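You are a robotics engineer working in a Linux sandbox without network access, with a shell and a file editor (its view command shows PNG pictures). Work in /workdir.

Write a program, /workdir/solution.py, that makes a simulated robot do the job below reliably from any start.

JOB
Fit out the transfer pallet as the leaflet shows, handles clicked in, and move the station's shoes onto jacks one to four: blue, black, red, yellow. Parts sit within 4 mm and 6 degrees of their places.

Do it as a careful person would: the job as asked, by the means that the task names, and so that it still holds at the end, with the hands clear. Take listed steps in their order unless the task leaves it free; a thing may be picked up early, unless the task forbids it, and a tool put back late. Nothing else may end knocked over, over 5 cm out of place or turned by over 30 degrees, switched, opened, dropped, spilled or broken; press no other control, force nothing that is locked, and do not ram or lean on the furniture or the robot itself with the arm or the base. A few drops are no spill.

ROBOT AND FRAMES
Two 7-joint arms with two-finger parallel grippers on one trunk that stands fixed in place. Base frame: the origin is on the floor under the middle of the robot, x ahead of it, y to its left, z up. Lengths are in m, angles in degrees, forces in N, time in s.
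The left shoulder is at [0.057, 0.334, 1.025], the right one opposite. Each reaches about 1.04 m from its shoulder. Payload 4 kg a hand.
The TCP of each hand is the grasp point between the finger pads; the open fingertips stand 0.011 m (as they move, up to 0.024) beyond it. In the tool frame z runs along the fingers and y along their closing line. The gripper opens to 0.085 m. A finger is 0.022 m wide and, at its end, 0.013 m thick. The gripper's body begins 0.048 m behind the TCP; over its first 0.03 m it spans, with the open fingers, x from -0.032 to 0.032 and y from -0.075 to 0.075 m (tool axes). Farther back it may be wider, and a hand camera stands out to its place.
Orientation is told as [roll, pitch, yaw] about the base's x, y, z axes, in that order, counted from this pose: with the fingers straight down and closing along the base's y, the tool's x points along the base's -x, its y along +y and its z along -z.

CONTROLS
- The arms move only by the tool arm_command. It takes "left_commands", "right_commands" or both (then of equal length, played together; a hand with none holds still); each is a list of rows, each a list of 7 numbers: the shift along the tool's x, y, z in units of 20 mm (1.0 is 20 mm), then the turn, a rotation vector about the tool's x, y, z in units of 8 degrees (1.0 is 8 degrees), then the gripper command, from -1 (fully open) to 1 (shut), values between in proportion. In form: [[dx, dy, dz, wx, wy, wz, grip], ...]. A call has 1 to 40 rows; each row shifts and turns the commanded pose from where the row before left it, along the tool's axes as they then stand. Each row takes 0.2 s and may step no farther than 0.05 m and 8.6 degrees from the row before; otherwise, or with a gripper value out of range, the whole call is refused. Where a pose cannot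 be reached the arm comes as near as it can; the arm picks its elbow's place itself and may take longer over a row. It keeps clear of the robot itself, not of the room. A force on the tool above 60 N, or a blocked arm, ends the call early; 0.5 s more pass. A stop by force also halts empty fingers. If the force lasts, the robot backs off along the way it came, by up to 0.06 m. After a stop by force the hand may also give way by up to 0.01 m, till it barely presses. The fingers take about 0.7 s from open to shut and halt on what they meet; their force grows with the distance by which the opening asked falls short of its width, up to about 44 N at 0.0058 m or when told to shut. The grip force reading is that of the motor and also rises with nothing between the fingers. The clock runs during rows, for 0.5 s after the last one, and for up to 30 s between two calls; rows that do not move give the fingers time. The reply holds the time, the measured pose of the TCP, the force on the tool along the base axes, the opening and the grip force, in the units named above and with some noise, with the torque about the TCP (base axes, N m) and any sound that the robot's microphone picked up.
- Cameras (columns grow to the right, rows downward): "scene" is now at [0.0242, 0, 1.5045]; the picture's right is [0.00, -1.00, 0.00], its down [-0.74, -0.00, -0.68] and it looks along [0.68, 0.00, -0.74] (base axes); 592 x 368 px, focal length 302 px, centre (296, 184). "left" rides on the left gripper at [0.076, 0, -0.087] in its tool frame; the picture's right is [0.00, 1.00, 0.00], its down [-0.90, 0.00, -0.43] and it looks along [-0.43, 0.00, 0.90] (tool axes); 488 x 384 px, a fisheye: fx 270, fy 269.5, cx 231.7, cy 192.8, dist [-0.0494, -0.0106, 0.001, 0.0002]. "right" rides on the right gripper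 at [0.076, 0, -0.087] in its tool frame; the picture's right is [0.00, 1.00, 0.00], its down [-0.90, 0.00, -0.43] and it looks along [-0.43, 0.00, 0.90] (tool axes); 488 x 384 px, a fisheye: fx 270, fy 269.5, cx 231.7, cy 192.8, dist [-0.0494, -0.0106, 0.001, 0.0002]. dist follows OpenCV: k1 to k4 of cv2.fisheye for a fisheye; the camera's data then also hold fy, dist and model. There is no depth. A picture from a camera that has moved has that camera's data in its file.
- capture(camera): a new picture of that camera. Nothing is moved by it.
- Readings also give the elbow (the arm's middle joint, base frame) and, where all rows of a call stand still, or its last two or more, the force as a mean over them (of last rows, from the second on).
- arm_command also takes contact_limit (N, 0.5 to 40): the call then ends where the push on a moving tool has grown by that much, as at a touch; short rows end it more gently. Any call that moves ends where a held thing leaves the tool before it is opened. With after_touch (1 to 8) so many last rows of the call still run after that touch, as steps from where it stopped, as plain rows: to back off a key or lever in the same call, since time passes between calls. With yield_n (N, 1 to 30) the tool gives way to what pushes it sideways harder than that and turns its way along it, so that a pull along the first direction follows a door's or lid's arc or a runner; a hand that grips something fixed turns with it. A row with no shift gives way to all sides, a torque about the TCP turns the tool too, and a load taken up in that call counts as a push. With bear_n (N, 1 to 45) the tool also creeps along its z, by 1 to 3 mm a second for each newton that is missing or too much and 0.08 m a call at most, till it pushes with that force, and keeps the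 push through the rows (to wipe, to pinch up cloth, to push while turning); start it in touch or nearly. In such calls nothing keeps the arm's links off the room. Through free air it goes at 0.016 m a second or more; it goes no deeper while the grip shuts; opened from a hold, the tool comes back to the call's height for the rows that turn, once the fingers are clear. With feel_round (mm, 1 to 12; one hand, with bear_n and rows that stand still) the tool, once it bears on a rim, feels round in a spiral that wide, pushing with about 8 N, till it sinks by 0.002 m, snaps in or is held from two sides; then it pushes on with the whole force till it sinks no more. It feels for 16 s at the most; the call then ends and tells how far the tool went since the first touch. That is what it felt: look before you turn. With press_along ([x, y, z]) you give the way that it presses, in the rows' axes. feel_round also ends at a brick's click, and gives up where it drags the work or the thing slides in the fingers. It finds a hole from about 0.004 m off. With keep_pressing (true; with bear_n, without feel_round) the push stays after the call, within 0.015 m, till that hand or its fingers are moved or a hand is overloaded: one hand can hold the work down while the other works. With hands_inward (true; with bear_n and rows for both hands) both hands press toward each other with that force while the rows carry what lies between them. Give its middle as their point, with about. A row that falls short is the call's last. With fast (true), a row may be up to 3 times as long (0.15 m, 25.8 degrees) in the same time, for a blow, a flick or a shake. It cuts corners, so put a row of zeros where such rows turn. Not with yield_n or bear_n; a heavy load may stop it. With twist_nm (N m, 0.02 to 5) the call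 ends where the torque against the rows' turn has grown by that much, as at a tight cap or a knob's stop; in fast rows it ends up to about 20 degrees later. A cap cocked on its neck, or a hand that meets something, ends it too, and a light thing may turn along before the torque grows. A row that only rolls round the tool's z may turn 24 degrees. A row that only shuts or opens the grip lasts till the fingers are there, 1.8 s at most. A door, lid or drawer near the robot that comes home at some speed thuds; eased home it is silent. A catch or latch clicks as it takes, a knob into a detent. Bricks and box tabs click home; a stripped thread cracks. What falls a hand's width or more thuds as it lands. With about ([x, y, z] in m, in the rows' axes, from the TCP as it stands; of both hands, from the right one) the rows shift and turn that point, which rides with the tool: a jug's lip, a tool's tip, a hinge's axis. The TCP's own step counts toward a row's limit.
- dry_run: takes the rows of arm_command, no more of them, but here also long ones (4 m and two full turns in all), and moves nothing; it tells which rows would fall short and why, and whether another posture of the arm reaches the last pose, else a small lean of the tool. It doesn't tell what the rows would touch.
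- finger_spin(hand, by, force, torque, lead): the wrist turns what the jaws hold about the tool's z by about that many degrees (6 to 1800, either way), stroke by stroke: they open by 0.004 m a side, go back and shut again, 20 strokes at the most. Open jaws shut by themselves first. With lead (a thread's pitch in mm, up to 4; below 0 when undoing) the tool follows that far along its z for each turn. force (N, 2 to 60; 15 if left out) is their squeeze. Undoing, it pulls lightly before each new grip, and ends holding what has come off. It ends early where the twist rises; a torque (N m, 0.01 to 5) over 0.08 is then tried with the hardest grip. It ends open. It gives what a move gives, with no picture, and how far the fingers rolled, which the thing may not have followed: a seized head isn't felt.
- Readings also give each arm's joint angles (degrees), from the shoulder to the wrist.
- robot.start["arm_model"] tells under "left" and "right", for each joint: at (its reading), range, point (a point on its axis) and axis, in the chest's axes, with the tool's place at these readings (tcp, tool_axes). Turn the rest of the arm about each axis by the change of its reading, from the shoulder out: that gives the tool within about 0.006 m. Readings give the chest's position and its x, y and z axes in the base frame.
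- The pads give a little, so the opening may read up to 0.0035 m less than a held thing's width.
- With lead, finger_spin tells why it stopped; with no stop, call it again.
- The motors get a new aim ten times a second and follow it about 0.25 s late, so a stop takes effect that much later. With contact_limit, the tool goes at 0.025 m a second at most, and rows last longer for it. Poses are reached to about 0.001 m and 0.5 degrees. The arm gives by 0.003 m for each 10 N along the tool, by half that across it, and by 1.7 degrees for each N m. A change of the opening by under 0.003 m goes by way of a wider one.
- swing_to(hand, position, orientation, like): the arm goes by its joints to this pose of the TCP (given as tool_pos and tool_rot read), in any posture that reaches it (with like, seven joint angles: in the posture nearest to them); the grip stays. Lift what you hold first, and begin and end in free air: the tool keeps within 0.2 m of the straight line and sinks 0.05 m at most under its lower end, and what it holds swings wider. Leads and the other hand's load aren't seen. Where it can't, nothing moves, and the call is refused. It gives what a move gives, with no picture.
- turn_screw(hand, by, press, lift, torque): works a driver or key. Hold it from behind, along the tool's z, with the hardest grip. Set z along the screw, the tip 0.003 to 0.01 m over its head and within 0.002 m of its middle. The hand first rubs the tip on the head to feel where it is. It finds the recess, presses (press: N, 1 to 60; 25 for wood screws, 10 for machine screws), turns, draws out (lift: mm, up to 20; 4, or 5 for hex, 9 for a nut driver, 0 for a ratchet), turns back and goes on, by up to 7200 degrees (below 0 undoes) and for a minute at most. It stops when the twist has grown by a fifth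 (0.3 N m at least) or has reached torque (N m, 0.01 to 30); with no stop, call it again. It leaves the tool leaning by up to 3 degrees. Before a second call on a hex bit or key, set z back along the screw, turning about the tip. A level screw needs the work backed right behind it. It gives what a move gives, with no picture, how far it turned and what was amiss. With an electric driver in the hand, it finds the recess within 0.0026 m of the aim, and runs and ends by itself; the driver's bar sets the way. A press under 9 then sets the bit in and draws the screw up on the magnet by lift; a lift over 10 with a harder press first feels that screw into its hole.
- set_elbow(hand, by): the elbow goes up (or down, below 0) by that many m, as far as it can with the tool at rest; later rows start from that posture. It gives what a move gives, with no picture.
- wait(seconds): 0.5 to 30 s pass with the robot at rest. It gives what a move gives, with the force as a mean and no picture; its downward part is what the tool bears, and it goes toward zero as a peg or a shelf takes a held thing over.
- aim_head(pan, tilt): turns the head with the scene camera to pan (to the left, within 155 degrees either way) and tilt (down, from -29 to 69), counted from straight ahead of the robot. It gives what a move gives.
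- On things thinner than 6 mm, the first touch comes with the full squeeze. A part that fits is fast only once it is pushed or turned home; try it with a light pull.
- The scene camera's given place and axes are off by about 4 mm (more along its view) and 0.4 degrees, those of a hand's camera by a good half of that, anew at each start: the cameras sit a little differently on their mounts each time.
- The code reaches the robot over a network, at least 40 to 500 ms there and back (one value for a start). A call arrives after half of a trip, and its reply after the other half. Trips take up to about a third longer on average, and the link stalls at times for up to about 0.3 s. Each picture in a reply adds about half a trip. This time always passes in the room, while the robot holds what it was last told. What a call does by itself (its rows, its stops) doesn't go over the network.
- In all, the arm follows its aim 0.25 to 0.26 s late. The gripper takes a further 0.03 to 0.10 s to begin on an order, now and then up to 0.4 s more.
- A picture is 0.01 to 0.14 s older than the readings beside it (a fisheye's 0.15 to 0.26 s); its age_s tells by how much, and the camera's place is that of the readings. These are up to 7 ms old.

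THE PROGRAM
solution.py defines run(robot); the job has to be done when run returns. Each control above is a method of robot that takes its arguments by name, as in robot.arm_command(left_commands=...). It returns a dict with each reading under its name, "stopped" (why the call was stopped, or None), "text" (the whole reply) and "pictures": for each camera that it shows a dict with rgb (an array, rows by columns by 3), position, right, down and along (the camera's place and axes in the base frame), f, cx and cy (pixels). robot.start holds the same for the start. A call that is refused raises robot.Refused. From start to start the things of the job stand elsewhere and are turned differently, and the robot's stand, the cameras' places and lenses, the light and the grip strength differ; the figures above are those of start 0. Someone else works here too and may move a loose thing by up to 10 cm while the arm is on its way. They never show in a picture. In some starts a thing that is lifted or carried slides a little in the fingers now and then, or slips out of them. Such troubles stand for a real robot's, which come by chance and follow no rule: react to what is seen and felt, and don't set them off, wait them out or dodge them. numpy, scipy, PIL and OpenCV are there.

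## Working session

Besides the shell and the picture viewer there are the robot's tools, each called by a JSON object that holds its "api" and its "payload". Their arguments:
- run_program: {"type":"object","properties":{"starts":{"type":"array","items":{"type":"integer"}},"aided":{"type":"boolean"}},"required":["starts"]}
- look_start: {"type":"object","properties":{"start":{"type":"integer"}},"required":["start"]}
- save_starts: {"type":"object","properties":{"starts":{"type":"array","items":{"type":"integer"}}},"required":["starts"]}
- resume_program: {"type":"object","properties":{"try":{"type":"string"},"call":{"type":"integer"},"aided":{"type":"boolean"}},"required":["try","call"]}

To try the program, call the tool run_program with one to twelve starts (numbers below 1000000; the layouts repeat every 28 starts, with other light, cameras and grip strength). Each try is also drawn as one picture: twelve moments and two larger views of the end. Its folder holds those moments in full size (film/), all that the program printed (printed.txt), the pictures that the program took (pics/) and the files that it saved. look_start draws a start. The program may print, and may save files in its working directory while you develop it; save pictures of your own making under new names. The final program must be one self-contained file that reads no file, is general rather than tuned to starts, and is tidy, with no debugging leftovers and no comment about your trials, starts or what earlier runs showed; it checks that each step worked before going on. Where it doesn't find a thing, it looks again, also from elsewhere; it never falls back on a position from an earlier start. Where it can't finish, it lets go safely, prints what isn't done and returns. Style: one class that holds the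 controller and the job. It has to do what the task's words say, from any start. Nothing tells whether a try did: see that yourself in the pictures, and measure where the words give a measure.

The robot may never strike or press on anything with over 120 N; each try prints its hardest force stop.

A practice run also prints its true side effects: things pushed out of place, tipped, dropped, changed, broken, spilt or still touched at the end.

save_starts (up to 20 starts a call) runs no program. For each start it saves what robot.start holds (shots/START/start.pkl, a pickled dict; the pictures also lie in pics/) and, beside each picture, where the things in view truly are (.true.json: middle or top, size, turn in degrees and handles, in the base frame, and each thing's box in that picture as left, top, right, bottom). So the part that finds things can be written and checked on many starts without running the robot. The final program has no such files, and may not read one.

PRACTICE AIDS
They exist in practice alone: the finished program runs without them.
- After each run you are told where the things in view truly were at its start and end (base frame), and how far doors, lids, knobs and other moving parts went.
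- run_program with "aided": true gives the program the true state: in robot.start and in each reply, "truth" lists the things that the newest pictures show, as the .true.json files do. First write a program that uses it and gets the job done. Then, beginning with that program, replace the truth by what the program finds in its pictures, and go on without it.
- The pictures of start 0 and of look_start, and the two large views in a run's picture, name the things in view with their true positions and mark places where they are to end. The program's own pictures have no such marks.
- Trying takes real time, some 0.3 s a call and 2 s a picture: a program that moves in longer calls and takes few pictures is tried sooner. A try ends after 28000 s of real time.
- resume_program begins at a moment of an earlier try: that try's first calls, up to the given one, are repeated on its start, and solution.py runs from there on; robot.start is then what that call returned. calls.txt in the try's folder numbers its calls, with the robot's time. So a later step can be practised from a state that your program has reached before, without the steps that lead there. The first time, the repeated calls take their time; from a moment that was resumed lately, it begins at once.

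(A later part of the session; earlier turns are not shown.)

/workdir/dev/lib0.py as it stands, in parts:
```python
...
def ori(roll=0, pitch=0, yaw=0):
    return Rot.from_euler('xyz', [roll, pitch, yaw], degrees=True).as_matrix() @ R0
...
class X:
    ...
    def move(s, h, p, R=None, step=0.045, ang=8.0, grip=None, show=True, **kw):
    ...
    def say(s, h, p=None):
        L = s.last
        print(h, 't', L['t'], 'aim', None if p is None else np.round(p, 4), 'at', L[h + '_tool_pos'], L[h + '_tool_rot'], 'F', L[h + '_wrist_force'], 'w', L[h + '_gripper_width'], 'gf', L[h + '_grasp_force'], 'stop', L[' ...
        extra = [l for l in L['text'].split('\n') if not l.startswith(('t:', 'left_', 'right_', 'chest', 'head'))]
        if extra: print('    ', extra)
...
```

View /workdir/view/a.png

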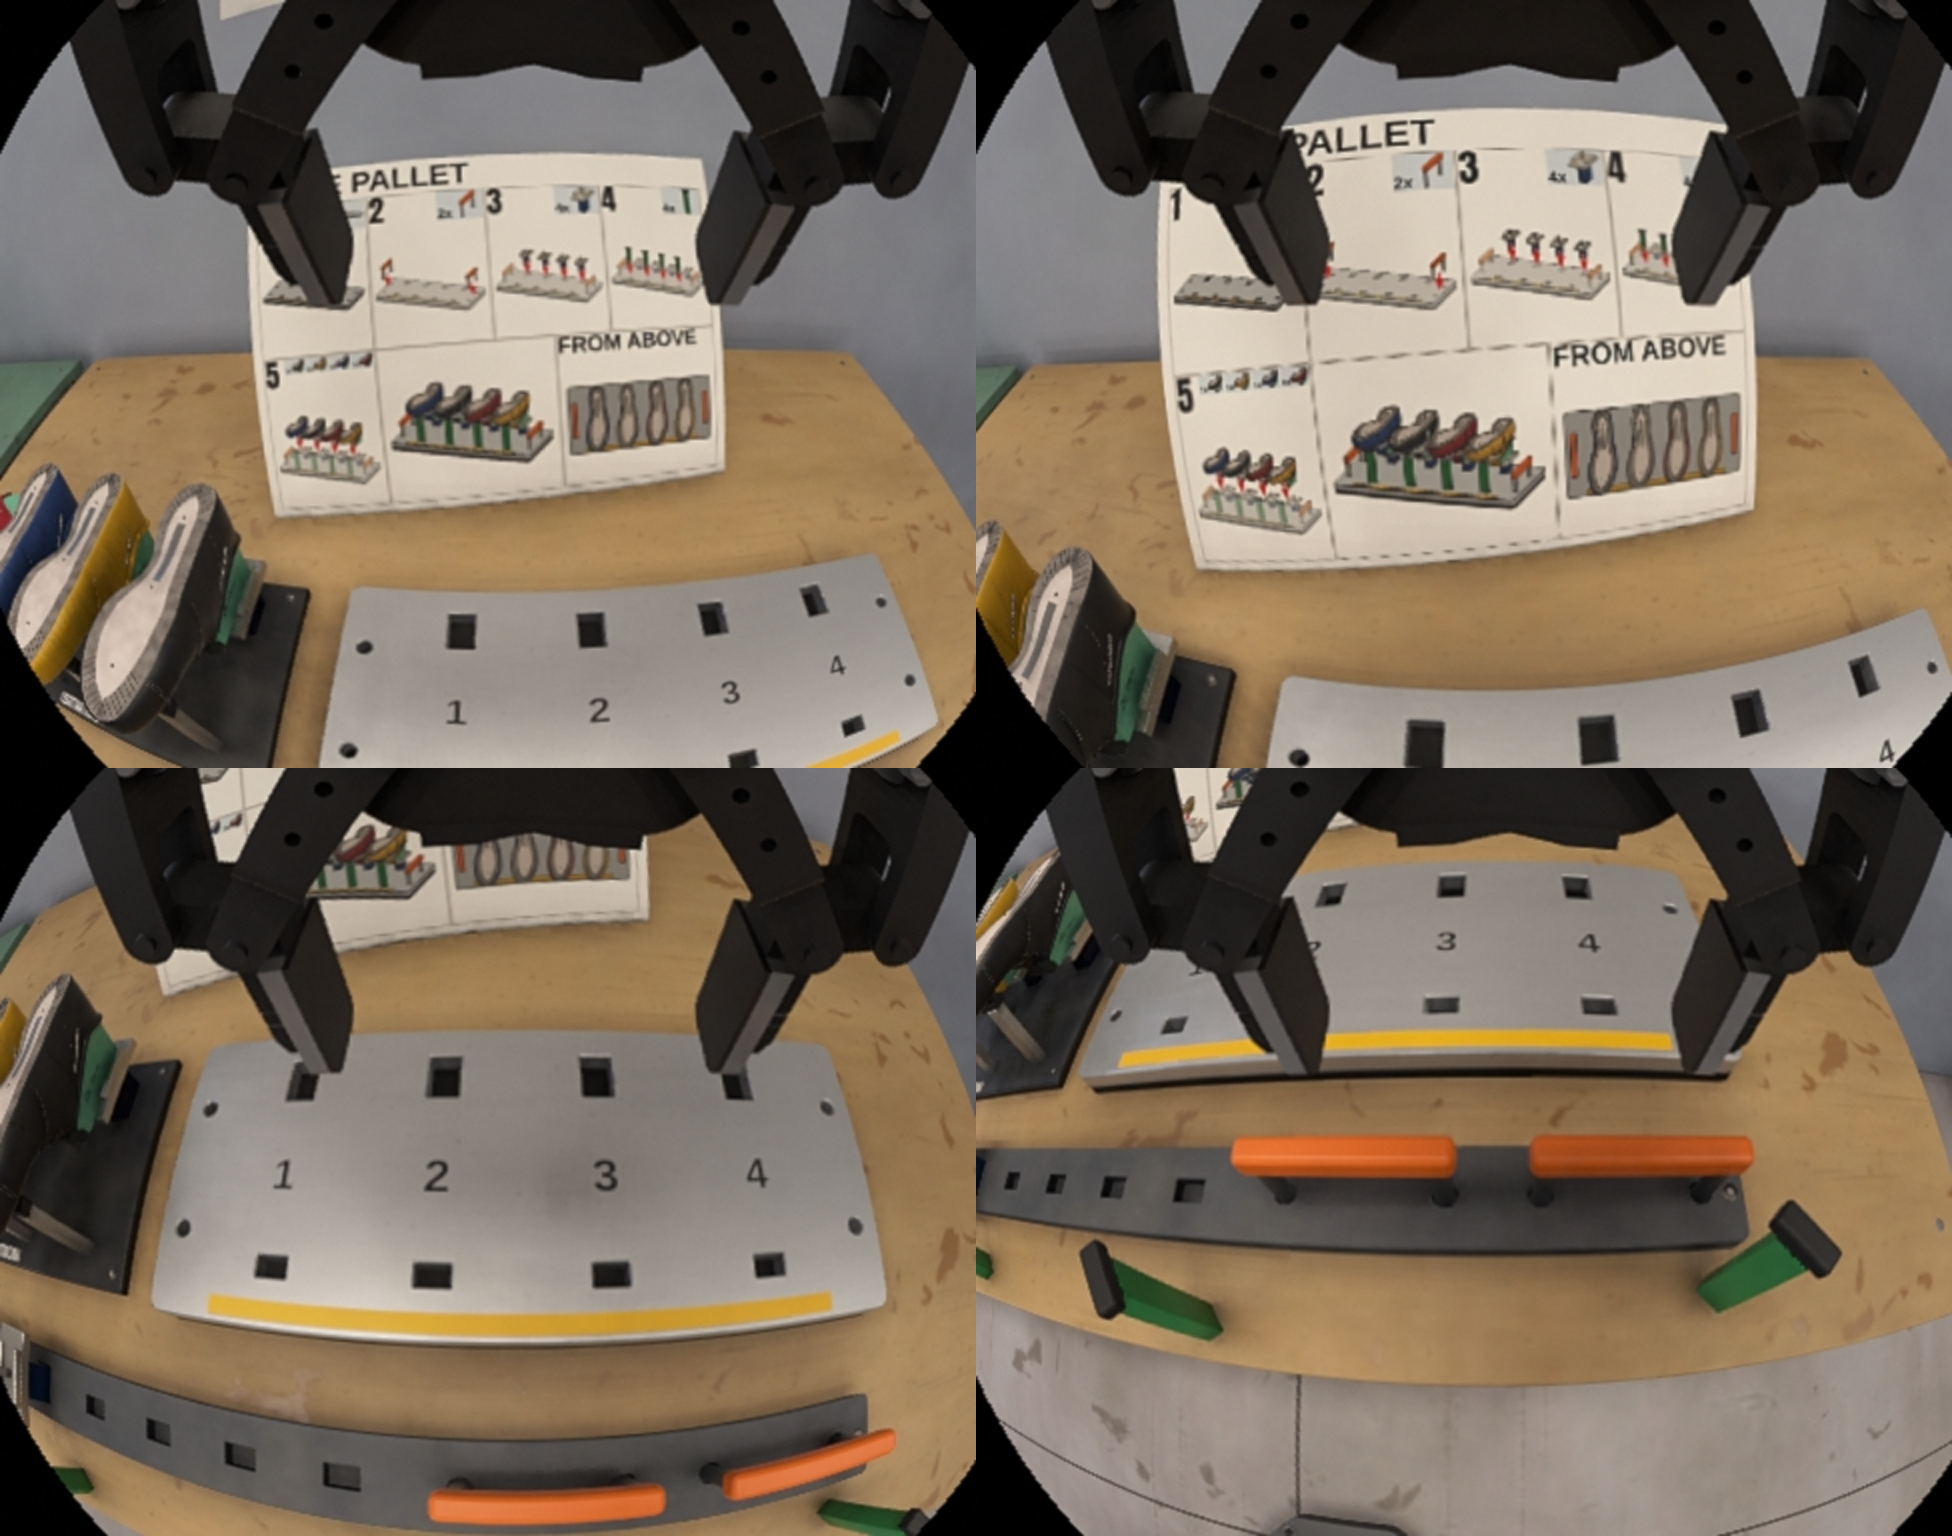

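View /workdir/view/b.png

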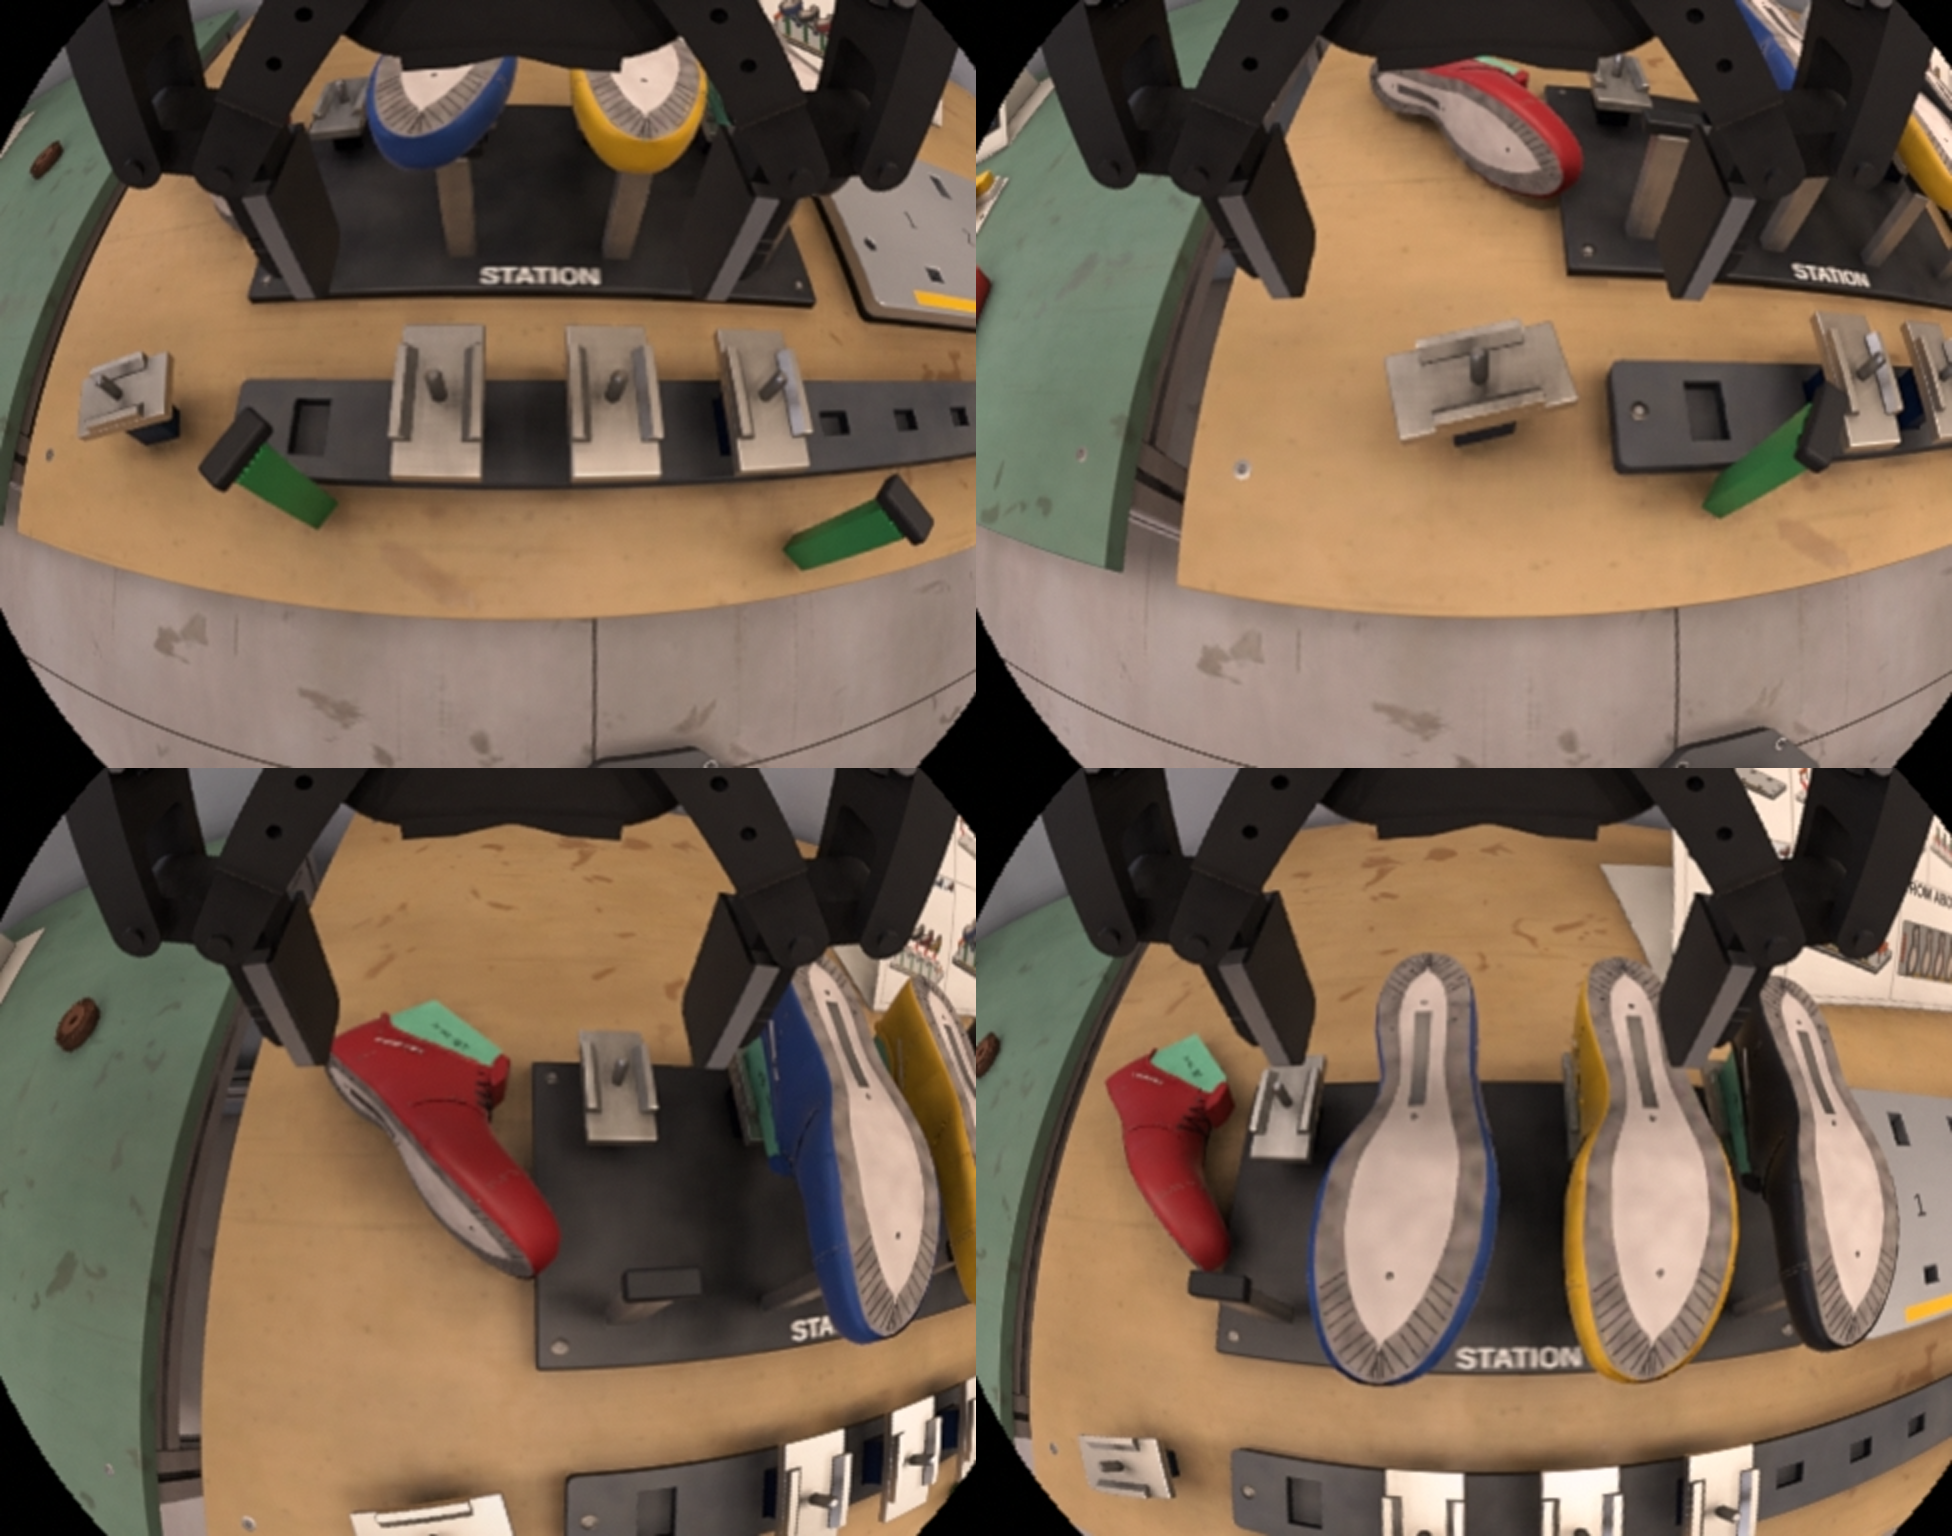

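```bash
cd /workdir; cat > dev/geo.py <<'EOF'
import pickle, numpy as np, cv2
from scipy.spatial.transform import Rotation as Rot
def load(f): return pickle.load(open(f,'rb'))
def axes(p): return np.array([p['right'],p['down'],p['along']],float)
def project(p,P):
    Q=(np.asarray(P,float)-p['position'])@axes(p).T
    if p.get('model')!='fisheye':
        return np.stack([p['f']*Q[...,0]/Q[...,2]+p['cx'],p['f']*Q[...,1]/Q[...,2]+p['cy']],-1)
    r=np.hypot(Q[...,0],Q[...,1])+1e-12; t=np.arctan2(r,Q[...,2]); k=p['dist']; t2=t*t
    d=t*(1+t2*(k[0]+t2*(k[1]+t2*(k[2]+t2*k[3]))))/r
    return np.stack([p['f']*d*Q[...,0]+p['cx'],p['fy']*d*Q[...,1]+p['cy']],-1)
def rays(p,uv):
    uv=np.asarray(uv,float)
    a=(uv[...,0]-p['cx'])/p['f']; b=(uv[...,1]-p['cy'])/p.get('fy',p['f'])
    if p.get('model')!='fisheye':
        d=np.stack([a,b,np.ones_like(a)],-1); d/=np.linalg.norm(d,axis=-1,keepdims=True)
    else:
        rd=np.hypot(a,b)+1e-12; t=rd.copy(); k=p['dist']
        for _ in range(8):
            t2=t*t; t=rd/(1+t2*(k[0]+t2*(k[1]+t2*(k[2]+t2*k[3]))))
        d=np.stack([np.sin(t)*a/rd,np.sin(t)*b/rd,np.cos(t)],-1)
    return d@axes(p)
def onplane(p,uv,z):
    d=rays(p,uv); return p['position']+d*((z-p['position'][2])/d[...,2])[...,None]
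def plane_img(p,o,u,v,nu,nv):
    P=np.asarray(o)+np.arange(nv)[:,None,None]*np.asarray(v)+np.arange(nu)[None,:,None]*np.asarray(u)
    uv=project(p,P).astype(np.float32)
    return cv2.remap(p['rgb'],uv[...,0],uv[...,1],cv2.INTER_CUBIC)
def ortho(p,x0,x1,y0,y1,z,res):
    return plane_img(p,[x1,y1,z],[0,-res,0],[-res,0,0],int(round((y1-y0)/res)),int(round((x1-x0)/res)))
EOF
cat > dev/t1.py <<'EOF'
import sys; sys.path.insert(0,'dev')
from geo import *
for n in ['pal_a','pal_b','pal_c','leaf_a']:
    p=load(f'runs/004_start0/{n}.pkl')
    res=0.00025
    o=ortho(p,0.66,0.86,-0.42,0.03,0.764,res)
    g=cv2.cvtColor(o,cv2.COLOR_RGB2GRAY)
    k,lab,st,c=cv2.connectedComponentsWithStats((g<105).astype(np.uint8))
    print(n,p['position'],p['readings']['right_tool_pos'])
    for i in range(1,k):
        if 500<st[i,4]<9000 and st[i,4]>0.7*st[i,2]*st[i,3]:
            print('   x %.4f y %.4f  dx %.4f dy %.4f'%(0.86-c[i,1]*res-0.76,0.03-c[i,0]*res+0.195,st[i,3]*res,st[i,2]*res))
    if n=='pal_a': cv2.imwrite('view/a.png',o[...,::-1])
EOF
python3 dev/t1.py
```

```text
Traceback (most recent call last):
  File "/workdir/dev/t1.py", line 9, in <module>
    print(n,p['position'],p['readings']['right_tool_pos'])
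                          ~~~~~~~~~~~~~^^^^^^^^^^^^^^^^^^
KeyError: 'right_tool_pos'
```

View /workdir/view/a.png

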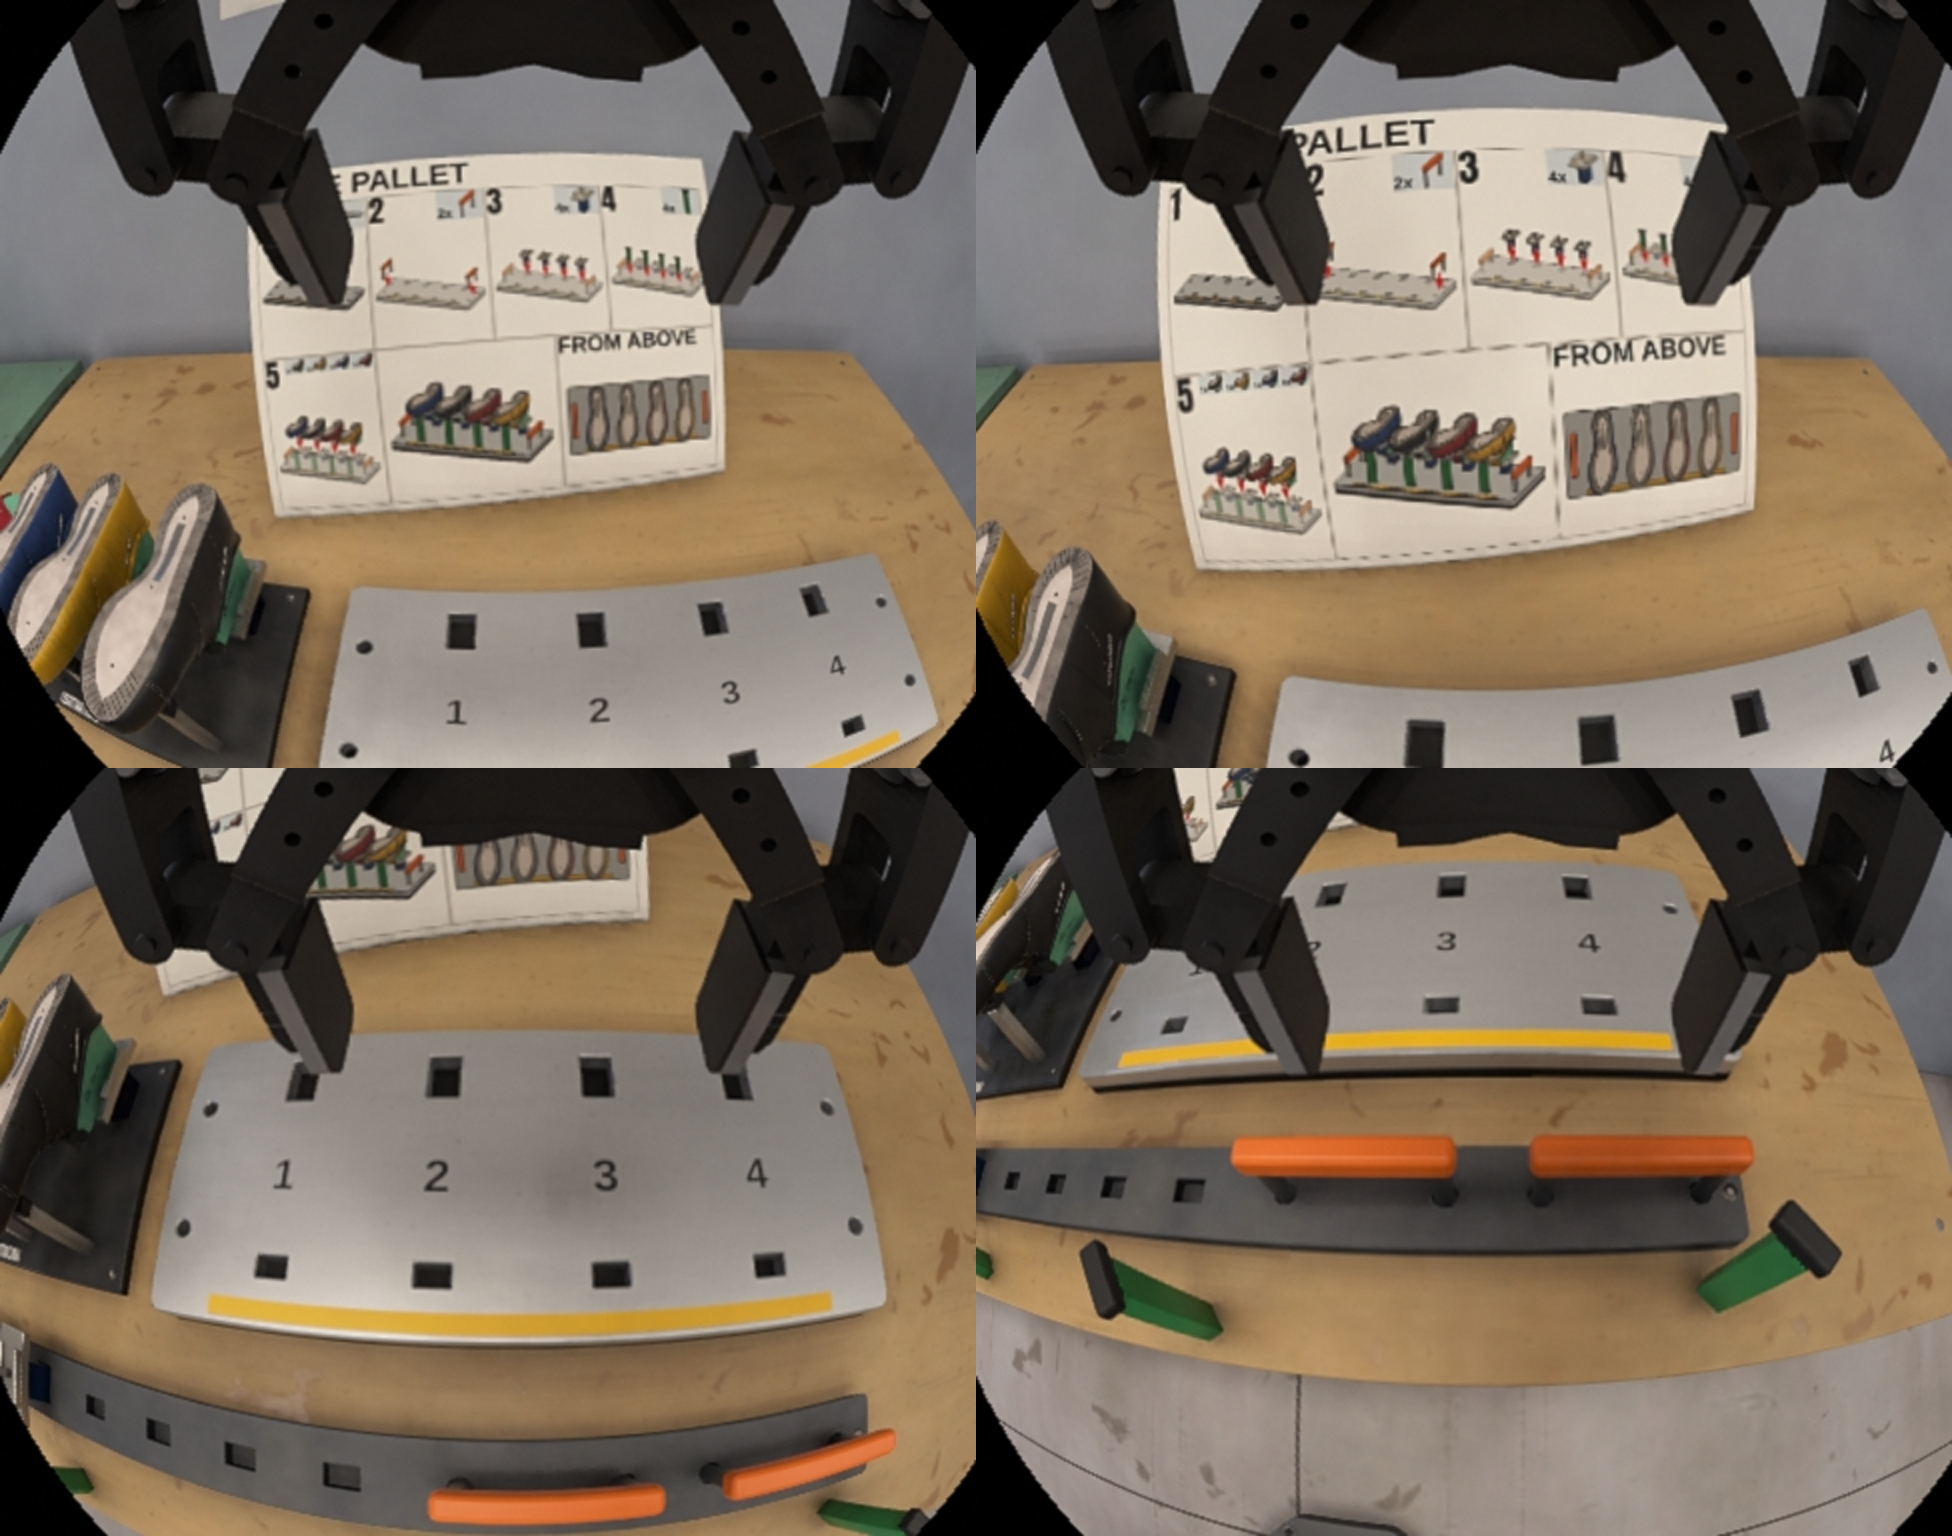

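```bash
cd /workdir; sed -i "s/p\['readings'\]\['right_tool_pos'\]/p['readings']/" dev/t1.py; python3 dev/t1.py | cut -c1-400
```

```text
pal_a [ 0.6456 -0.1966  1.0185] {'stopped': None, 'text': 'taken', 'taken': ''}
   x 0.0529 y 0.0372  dx 0.0288 dy 0.0203
   x 0.0530 y -0.0493  dx 0.0288 dy 0.0205
   x 0.0361 y -0.2003  dx 0.0105 dy 0.0112
   x 0.0351 y 0.1873  dx 0.0110 dy 0.0118
   x -0.0425 y -0.2012  dx 0.0110 dy 0.0115
   x -0.0431 y 0.1876  dx 0.0110 dy 0.0110
   x -0.0601 y -0.0494  dx 0.0135 dy 0.0195
   x -0.0601 y -0.1365  dx 0.0132 dy 0.0195
   x -0.0604 y 0.1240  dx 0.0128 dy 0.0190
   x -0.0603 y 0.0374  dx 0.0130 dy 0.0192
pal_b [ 0.6461 -0.3016  0.9676] {'stopped': None, 'text': 'taken', 'taken': ''}
   x 0.0575 y -0.1360  dx 0.0295 dy 0.0200
   x 0.0573 y -0.0487  dx 0.0288 dy 0.0198
   x 0.0562 y 0.1242  dx 0.0285 dy 0.0182
   x -0.0043 y -0.2220  dx 0.0090 dy 0.0060
   x -0.0394 y -0.2008  dx 0.0105 dy 0.0112
   x -0.0406 y 0.1876  dx 0.0105 dy 0.0110
   x -0.0575 y -0.1359  dx 0.0135 dy 0.0195
   x -0.0581 y 0.1242  dx 0.0128 dy 0.0185
   x -0.0578 y 0.0383  dx 0.0125 dy 0.0190
   x -0.0577 y -0.0486  dx 0.0128 dy 0.0192
pal_c [ 0.6437 -0.091   0.9669] {'stopped': None, 'text': 'taken', 'taken': ''}
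   x 0.0548 y -0.1314  dx 0.0283 dy 0.0192
   x 0.0539 y 0.0414  dx 0.0280 dy 0.0203
   x 0.0536 y 0.1274  dx 0.0280 dy 0.0195
   x -0.0420 y 0.1908  dx 0.0105 dy 0.0115
   x -0.0593 y 0.1274  dx 0.0132 dy 0.0195
   x -0.0590 y 0.0412  dx 0.0130 dy 0.0190
   x -0.0589 y -0.0452  dx 0.0130 dy 0.0192
   x -0.0588 y -0.1319  dx 0.0128 dy 0.0187
leaf_a [ 0.642  -0.1015  1.088 ] {'stopped': None, 'text': 'taken', 'taken': ''}
   x 0.0575 y -0.1365  dx 0.0290 dy 0.0200
   x 0.0576 y 0.1263  dx 0.0288 dy 0.0198
   x 0.0576 y 0.0392  dx 0.0288 dy 0.0198
   x 0.0575 y -0.0486  dx 0.0288 dy 0.0203
   x 0.0399 y 0.1908  dx 0.0110 dy 0.0115
   x 0.0397 y -0.2019  dx 0.0097 dy 0.0110
   x -0.0392 y 0.1913  dx 0.0108 dy 0.0112
   x -0.0399 y -0.2018  dx 0.0103 dy 0.0105
   x -0.0576 y -0.1363  dx 0.0130 dy 0.0187
```

```bash
cd /workdir; cat >> dev/lib0.py <<'EOF'
def aim(tilt, azim=0.0, spin=0.0):
    """tool tilted outward toward azim, camera on top at spin 0"""
    return Rot.from_euler('ZYZ', [azim, -tilt, 0], degrees=True).as_matrix() @ np.diag([1.0, -1, -1]) @ Rot.from_euler('z', spin, degrees=True).as_matrix()
def snap2(x, h, name, wait=0.5):
    x.last = x.r.wait(seconds=wait)
    rep = x.r.capture(camera=h)
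    pic = dict(rep['pictures'][h]); pic['truth'] = rep.get('truth')
    pic['readings'] = {k: v for k, v in x.last.items() if k not in ('pictures', 'truth')}
    pic['cmd'] = x.cmd.get(h)
    pickle.dump(pic, open(name + '.pkl', 'wb'))
def flip(x):
    x.move('left', [0.45, 0.40, 1.1], ori(0, 0, 90), show=False); x.move('left', [0.55, 0.40, 1.05], aim(30))
    x.move('right', [0.45, -0.35, 1.1], ori(0, 0, -90), show=False); x.move('right', [0.55, -0.35, 1.05], aim(30))
EOF
cat > dev/e2.py <<'EOF'
def run(robot):
    x = X(robot)
    flip(x)
    x.move('right', [0.76, -0.195, 0.88], aim(30))
    for i in range(5):
        snap2(x, 'right', 'rep%d' % i); x.say('right'); print(x.last['right_joint angles'])
    k = 0
    for p, R in [([0.76, -0.195, 0.83], aim(30)), ([0.76, -0.3, 0.85], aim(45)), ([0.76, -0.1, 0.85], aim(45)), ([0.74, -0.2, 0.88], aim(15)),
                 ([0.76, -0.2, 0.88], aim(30, 0, -60)), ([0.76, -0.2, 0.88], aim(30, 0, -120)),([0.76, -0.2, 0.88], aim(30, 0, 0)), ([0.76, -0.2, 0.88], aim(30, 0, 60)), ([0.76, -0.2, 0.88], aim(30, 0, 100)),
                 ([0.76, -0.2, 0.96], aim(35, 0, 0)), ([0.76, -0.2, 0.88], aim(40, 40, 0)), ([0.76, -0.2, 0.88], aim(40, -30, 0)), ([0.80, -0.2, 0.85], aim(65, 0, 0))]:
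        x.move('right', p, R); snap2(x, 'right', 'cal%02d' % k); x.say('right'); print(x.last['right_joint angles']); k += 1
EOF
cat dev/lib0.py dev/e2.py > solution.py
```

```text
(no output)
```

{"api": "run_program", "payload": {"starts": [0]}}

```text
start 0: the program ran to its end; ended at 66 s after 54 calls; force stops 0; side effects: none; picture: runs/005_start0/film.png
truly, at the start (base frame, m): jack post middle [0.593, 0.455, 0.774], turned 14.0 degrees; toe rest middle [0.525, -0.123, 0.788], turned 36.0 degrees; jack post middle [0.593, 0.28, 0.778], turned -90.0 degrees; toe rest middle [0.554, 0.344, 0.788], turned 145.0 degrees; jack post middle [0.593, 0.21, 0.778], turned -90.0 degrees; toe rest middle [0.544, -0.376, 0.788], turned -138.0 degrees; jack post middle [0.593, 0.14, 0.778], turned -90.0 degrees; toe rest middle [0.527, 0.104, 0.788], turned 41.0 degrees; small lasted shoe middle [0.811, 0.449, 0.763], turned -136.0 degrees; small lasted shoe middle [0.759, 0.281, 0.828], turned 180.0 degrees; small lasted shoe middle [0.759, 0.193, 0.828], turned 180.0 degrees; small lasted shoe middle [0.759, 0.105, 0.828], turned 180.0 degrees; pallet handle middle [0.593, -0.205, 0.774], turned 0.0 degrees; pallet handle middle [0.593, -0.33, 0.774], turned 0.0 degrees; transfer pallet middle [0.76, -0.195, 0.752], turned -90.0 degrees
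truly, at the end (base frame, m): jack post middle [0.593, 0.455, 0.774], turned 14.0 degrees; toe rest middle [0.525, -0.123, 0.788], turned 36.0 degrees; jack post middle [0.593, 0.28, 0.778], turned -90.0 degrees; toe rest middle [0.554, 0.344, 0.788], turned 145.0 degrees; jack post middle [0.593, 0.21, 0.778], turned -90.0 degrees; toe rest middle [0.544, -0.376, 0.788], turned -138.0 degrees; jack post middle [0.593, 0.14, 0.778], turned -90.0 degrees; toe rest middle [0.527, 0.104, 0.788], turned 41.0 degrees; small lasted shoe middle [0.811, 0.449, 0.763], turned -136.0 degrees; small lasted shoe middle [0.759, 0.281, 0.828], turned 180.0 degrees; small lasted shoe middle [0.759, 0.193, 0.828], turned 180.0 degrees; small lasted shoe middle [0.759, 0.105, 0.828], turned 180.0 degrees; pallet handle middle [0.593, -0.205, 0.774], turned 0.0 degrees; pallet handle middle [0.593, -0.33, 0.774], turned 0.0 degrees; transfer pallet middle [0.76, -0.195, 0.752], turned -90.0 degrees; leaflet middle [1.055, -0.08, 0.873], turned -82.0 degrees
about the tool's z of: [210.0, -230.0]"]
right t 44.5 aim None at [0.7601, -0.2009, 0.8797] [0.1, 29.8, -179.8] F [-0.5, 0.4, -0.2] w 0.0851 gf 0.0 stop None pics []
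[20.5, 45.4, 13.5, 78.6, -6.7, 27.7, -8.0]
right t 47.2 aim [ 0.76 -0.2   0.88] at [0.7602, -0.2003, 0.8798] [-26.4, 14.5, 116.5] F [0.9, 0.0, -0.9] w 0.0851 gf 0.0 stop None pics []
     ["right joints allow a turn about the tool's z of: [150.0, -290.0]"]
right t 48.3 aim None at [0.7589, -0.2007, 0.8798] [-26.3, 14.6, 116.6] F [0.2, 0.4, 0.2] w 0.0851 gf 0.2 stop None pics []
[28.4, 47.1, 27.9, 78.9, -26.7, 30.0, -53.8]
right t 50.2 aim [ 0.76 -0.2   0.88] at [0.7611, -0.2012, 0.8788] [-29.7, -5.0, 81.4] F [-0.1, -0.7, -0.1] w 0.0851 gf 0.1 stop None pics []
     ["right joints allow a turn about the tool's z of: [110.0, -330.0]"]
right t 51.4 aim None at [0.7611, -0.2011, 0.8793] [-29.8, -5.0, 81.7] F [0.5, 1.0, -0.4] w 0.0851 gf 0.0 stop None pics []
[33.3, 49.1, 38.0, 79.5, -41.1, 32.9, -83.4]
right t 54.7 aim [ 0.76 -0.2   0.96] at [0.7598, -0.2, 0.9604] [0.3, 35.2, -179.4] F [0.6, -0.5, 0.6] w 0.0851 gf 0.0 stop None pics []
     ["right joints allow a turn about the tool's z of: [210.0, -230.0]"]
right t 55.9 aim None at [0.7596, -0.1996, 0.9602] [0.3, 35.1, -179.7] F [0.4, -0.1, 0.5] w 0.0851 gf 0.1 stop None pics []
[24.0, 38.2, 17.7, 79.9, -6.7, 28.7, -8.1]
right t 57.9 aim [ 0.76 -0.2   0.88] at [0.7586, -0.1991, 0.8808] [0.2, 39.9, -139.5] F [-0.9, 0.9, 1.2] w 0.0851 gf 0.1 stop None pics []
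     ["right joints allow a turn about the tool's z of: [270.0, -180.0]"]
right t 59.0 aim None at [0.7589, -0.1995, 0.8805] [0.2, 40.1, -139.6] F [0.3, 0.4, 0.3] w 0.0851 gf 0.0 stop None pics []
[-17.5, 51.1, -32.4, 82.1, -4.2, 20.3, 46.8]
right t 61.6 aim [ 0.76 -0.2   0.88] at [0.7603, -0.2002, 0.8811] [-0.2, 40.2, 149.9] F [0.3, -0.7, 0.3] w 0.0851 gf 0.1 stop None pics []
     ["right joints allow a turn about the tool's z of: [160.0, -270.0]"]
right t 62.7 aim None at [0.7594, -0.1997, 0.8804] [0.1, 40.3, 150.1] F [-0.1, -0.8, -0.2] w 0.0851 gf 0.0 stop None pics []
[51.0, 60.1, 57.8, 77.7, -28.6, 33.2, -34.1]
right t 64.9 aim [ 0.8  -0.2   0.85] at [0.8006, -0.1999, 0.8502] [0.9, 64.9, -179.0] F [0.8, -0.7, 0.4] w 0.0851 gf 0.1 stop None pics []
     ["right joints allow a turn about the tool's z of: [310.0, -330.0]"]
right t 66.0 aim None at [0.8001, -0.2005, 0.8497] [0.7, 64.9, -179.0] F [-0.2, 0.0, 1.0] w 0.0851 gf 0.0 stop None pics []
[31.6, 57.2, 25.1, 100.6, -9.7, -35.9, -18.0]
```

```bash
cd /workdir; cat > dev/t2.py <<'EOF'
import sys,glob; sys.path.insert(0,'dev')
from geo import *
from lib0 import ori
from scipy.optimize import least_squares
np.set_printoptions(precision=4,suppress=True,linewidth=170)
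H=np.array([(x,y) for x in (0.058,-0.058) for y in (-0.132,-0.044,0.044,0.132)]+[(x,y) for x in (0.04,-0.04) for y in (-0.197,0.197)])
obs=[];pics=[]
for f in sorted(glob.glob('runs/005_start0/rep*.pkl'))+sorted(glob.glob('runs/005_start0/cal*.pkl')):
    p=load(f); res=0.00025
    o=ortho(p,0.66,0.86,-0.42,0.03,0.764,res)
    g=cv2.cvtColor(o,cv2.COLOR_RGB2GRAY)
    bg=cv2.medianBlur(cv2.dilate(g,np.ones((31,31))),151)
    k,lab,st,c=cv2.connectedComponentsWithStats((g<0.72*bg).astype(np.uint8))
    rd=p['readings']; Rt=ori(*rd['right_tool_rot']); pt=np.array(rd['right_tool_pos'])
    n=0;ds=[]
    for i in range(1,k):
        q=np.array([0.86-c[i,1]*res-0.76,0.03-c[i,0]*res+0.195]); j=np.argmin(np.linalg.norm(H-q,axis=1))
        ex=[(0.0288,0.020),(0.013,0.019),(0.0108,0.011)][j//4]
        if np.linalg.norm(H[j]-q)<0.012 and abs(st[i,3]*res-ex[0])<0.002 and abs(st[i,2]*res-ex[1])<0.002:
            obs.append((len(pics),j,project(p,[q[0]+0.76,q[1]-0.195,0.764]))); n+=1; ds.append(q-H[j])
    print(f[-9:],n,p['position'],'in tool',Rt.T@(p['position']-pt),'along',Rt.T@p['along'],'mean off',np.mean(ds,0)*1000, 'cmd-read',(p['cmd'][0]-pt)*1000)
    pics.append(p)
def cam(p,v,w=np.zeros(6)):
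    q=dict(p); A=axes(p); q['position']=p['position']+v[:3]@A+w[:3]
    A2=Rot.from_rotvec(v[3:6]).as_matrix()@A@Rot.from_rotvec(w[3:]).as_matrix(); q['right'],q['down'],q['along']=A2
    q['f']=p['f']*(1+v[6]);q['fy']=p['fy']*(1+v[6]); return q
def model(v):
    a,b,pit,hx,hy,x0,y0,z0,yaw=v
    P=np.array([(x,y*pit,0) for x in (a,b) for y in (-1.5,-.5,.5,1.5)]+[(x,y,0) for x in (hx,-hx) for y in (-hy,hy)])
    return P@Rot.from_euler('z',yaw).as_matrix().T+[x0,y0,z0]
def r(v,free):
    P=model(v[7:16]); W=v[16:].reshape(-1,6) if free else np.zeros((len(pics),6))
    C=[cam(p,v[:7],w) for p,w in zip(pics,W)]
    e=np.concatenate([project(C[i],P[j])-uv for i,j,uv in obs])
    return np.concatenate([e/0.3,(W/[.0005,.0005,.0005,.002,.002,.002]).ravel()])
for free in (0,1):
    v0=np.r_[np.zeros(7),0.058,-0.058,0.088,0.04,0.197,0.76,-0.195,0.764,0,np.zeros(6*len(pics)*free)]
    s=least_squares(r,v0,args=(free,),loss='soft_l1',x_scale='jac')
    print('cam',s.x[:3]*1000,np.degrees(s.x[3:6]),s.x[6],'model',s.x[7:16],'rms px',np.std(s.fun[:2*len(obs)])*0.3)
W=s.x[16:].reshape(-1,6); print(np.c_[W[:,:3]*1000,np.degrees(W[:,3:])].round(2))
EOF
python3 dev/t2.py
```

```text
/rep0.pkl 10 [ 0.7819 -0.1944  0.9927] in tool [ 0.0763  0.0004 -0.0856] along [-0.4291 -0.0015  0.9033] mean off [0.4868 4.5118] cmd-read [ 1.4 -0.7 -0.4]
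/rep1.pkl 10 [ 0.7819 -0.1944  0.9926] in tool [ 0.0763  0.0004 -0.0855] along [-0.4292 -0.0015  0.9032] mean off [0.3981 4.4927] cmd-read [ 1.4 -0.7 -0.4]
/rep2.pkl 10 [ 0.7819 -0.1944  0.9926] in tool [ 0.0763  0.0004 -0.0855] along [-0.4292 -0.0015  0.9032] mean off [0.4111 4.4753] cmd-read [ 1.4 -0.7 -0.4]
/rep3.pkl 10 [ 0.7819 -0.1944  0.9926] in tool [ 0.0763  0.0004 -0.0855] along [-0.4292 -0.0015  0.9032] mean off [0.4197 4.4717] cmd-read [ 1.4 -0.7 -0.4]
/rep4.pkl 10 [ 0.7819 -0.1944  0.9926] in tool [ 0.0764  0.0002 -0.0854] along [-0.4308  0.0001  0.9025] mean off [0.4201 4.4765] cmd-read [ 1.4 -0.7 -0.4]
cal00.pkl 10 [ 0.7823 -0.1949  0.9443] in tool [ 0.0759 -0.0007 -0.0879] along [-0.4301  0.0016  0.9027] mean off [0.14   4.5358] cmd-read [-0.7  0.8 -0.2]
cal01.pkl 7 [ 0.7534 -0.2996  0.9654] in tool [ 0.0758 -0.0002 -0.0854] along [-0.4309 -0.0015  0.9023] mean off [0.8707 4.3121] cmd-read [ 0.2 -0.3 -1.4]
cal02.pkl 8 [ 0.7504 -0.1022  0.9659] in tool [ 0.074   0.0024 -0.087 ] along [-0.4308 -0.0012  0.9024] mean off [0.832  6.1731] cmd-read [-0.2  0.1 -2.1]
cal03.pkl 11 [ 0.7921 -0.201   0.9845] in tool [ 0.0772 -0.0006 -0.0884] along [-0.4325  0.0018  0.9017] mean off [0.8992 4.6846] cmd-read [-0.6  1.6  1. ]
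cal04.pkl 9 [ 0.748  -0.1337  0.9749] in tool [ 0.0756 -0.0014 -0.0875] along [-0.431   0.0008  0.9024] mean off [-4.3993  3.3487] cmd-read [-0.1  0.1 -1. ]
cal05.pkl 7 [ 0.6843 -0.1344  0.9362] in tool [ 0.0758 -0.0001 -0.0854] along [-0.431  -0.0001  0.9024] mean off [-4.3104 -0.6242] cmd-read [ 0.1  0.1 -1.5]
cal06.pkl 10 [ 0.782  -0.1999  0.9936] in tool [ 0.0756 -0.0008 -0.088 ] along [-0.4291 -0.0036  0.9032] mean off [0.5001 5.9005] cmd-read [-0.1  0.9  0.3]
cal07.pkl 9 [ 0.7486 -0.2648  0.9742] in tool [ 0.0748 -0.0006 -0.0868] along [-0.4311 -0.      0.9023] mean off [2.8214 2.9582] cmd-read [1.1 0.7 0.2]
cal08.pkl 7 [ 0.7056 -0.276   0.9493] in tool [ 0.0757  0.0001 -0.0886] along [-0.4313  0.001   0.9022] mean off [ 4.7468 -0.2437] cmd-read [-1.1  1.1  0.7]
cal09.pkl 10 [ 0.7708 -0.2     1.0748] in tool [ 0.0751  0.0009 -0.0873] along [-0.4286 -0.0009  0.9035] mean off [-0.0968  5.0166] cmd-read [ 0.4 -0.4 -0.2]
cal10.pkl 6 [ 0.761  -0.1986  0.9953] in tool [ 0.0756  0.001  -0.0864] along [-0.4314 -0.0015  0.9022] mean off [-2.8517  2.7254] cmd-read [ 1.1 -0.5 -0.5]
cal11.pkl 8 [ 0.762  -0.2005  0.9951] in tool [ 0.0762 -0.0005 -0.0858] along [-0.4305 -0.0011  0.9025] mean off [3.4284 4.2972] cmd-read [ 0.6 -0.3 -0.4]
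cal12.pkl 4 [ 0.7539 -0.1992  0.9564] in tool [ 0.077  -0.001  -0.0871] along [-0.43    0.0015  0.9028] mean off [0.9884 4.3891] cmd-read [-0.1  0.5  0.3]
cam [ 3.2571  0.6587 -0.6716] [ 0.0196 -0.2934  0.0594] -0.0016235718959850174 model [ 0.0574 -0.0574  0.0871  0.0397  0.1952  0.7597 -0.1952  0.7644  0.0042] rms px 0.5001215837721664
cam [ 3.1853  0.9075 -0.7975] [-0.0589 -0.2941 -0.1456] -0.001068920898986731 model [ 0.0575 -0.0574  0.0872  0.0396  0.1953  0.7598 -0.1949  0.7642  0.0003] rms px 0.10907818410240674
[[-0.01  0.11  0.17 -0.03 -0.    0.04]
 [ 0.03  0.12  0.36 -0.03  0.01  0.04]
 [ 0.02  0.11  0.35 -0.04  0.01  0.04]
 [ 0.02  0.11  0.35 -0.04  0.01  0.04]
 [ 0.01  0.11  0.34 -0.04  0.01  0.04]
 [ 0.26 -0.28 -0.56 -0.07  0.03 -0.  ]
 [-0.41 -0.06  0.43 -0.01 -0.1   0.03]
 [-0.1   0.13  0.44  0.04  0.02 -0.04]
 [-0.51  0.05 -1.52 -0.03 -0.07 -0.03]
 [ 0.78 -0.35 -0.9   0.02  0.14  0.02]
 [-0.51  0.16  0.22  0.03  0.08 -0.02]
 [-0.05 -0.4  -0.49  0.12 -0.01  0.02]
 [ 0.62 -0.16  0.3   0.04  0.16 -0.07]
 [ 0.33  0.35 -0.45  0.06 -0.01 -0.08]
 [ 0.18  0.03 -0.37  0.    0.06  0.03]
 [ 0.09  0.05 -0.05 -0.01  0.04 -0.03]
 [-0.3  -0.06  0.12 -0.02 -0.04  0.03]
 [-0.23 -0.14 -0.25  0.   -0.05 -0.06]]
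```

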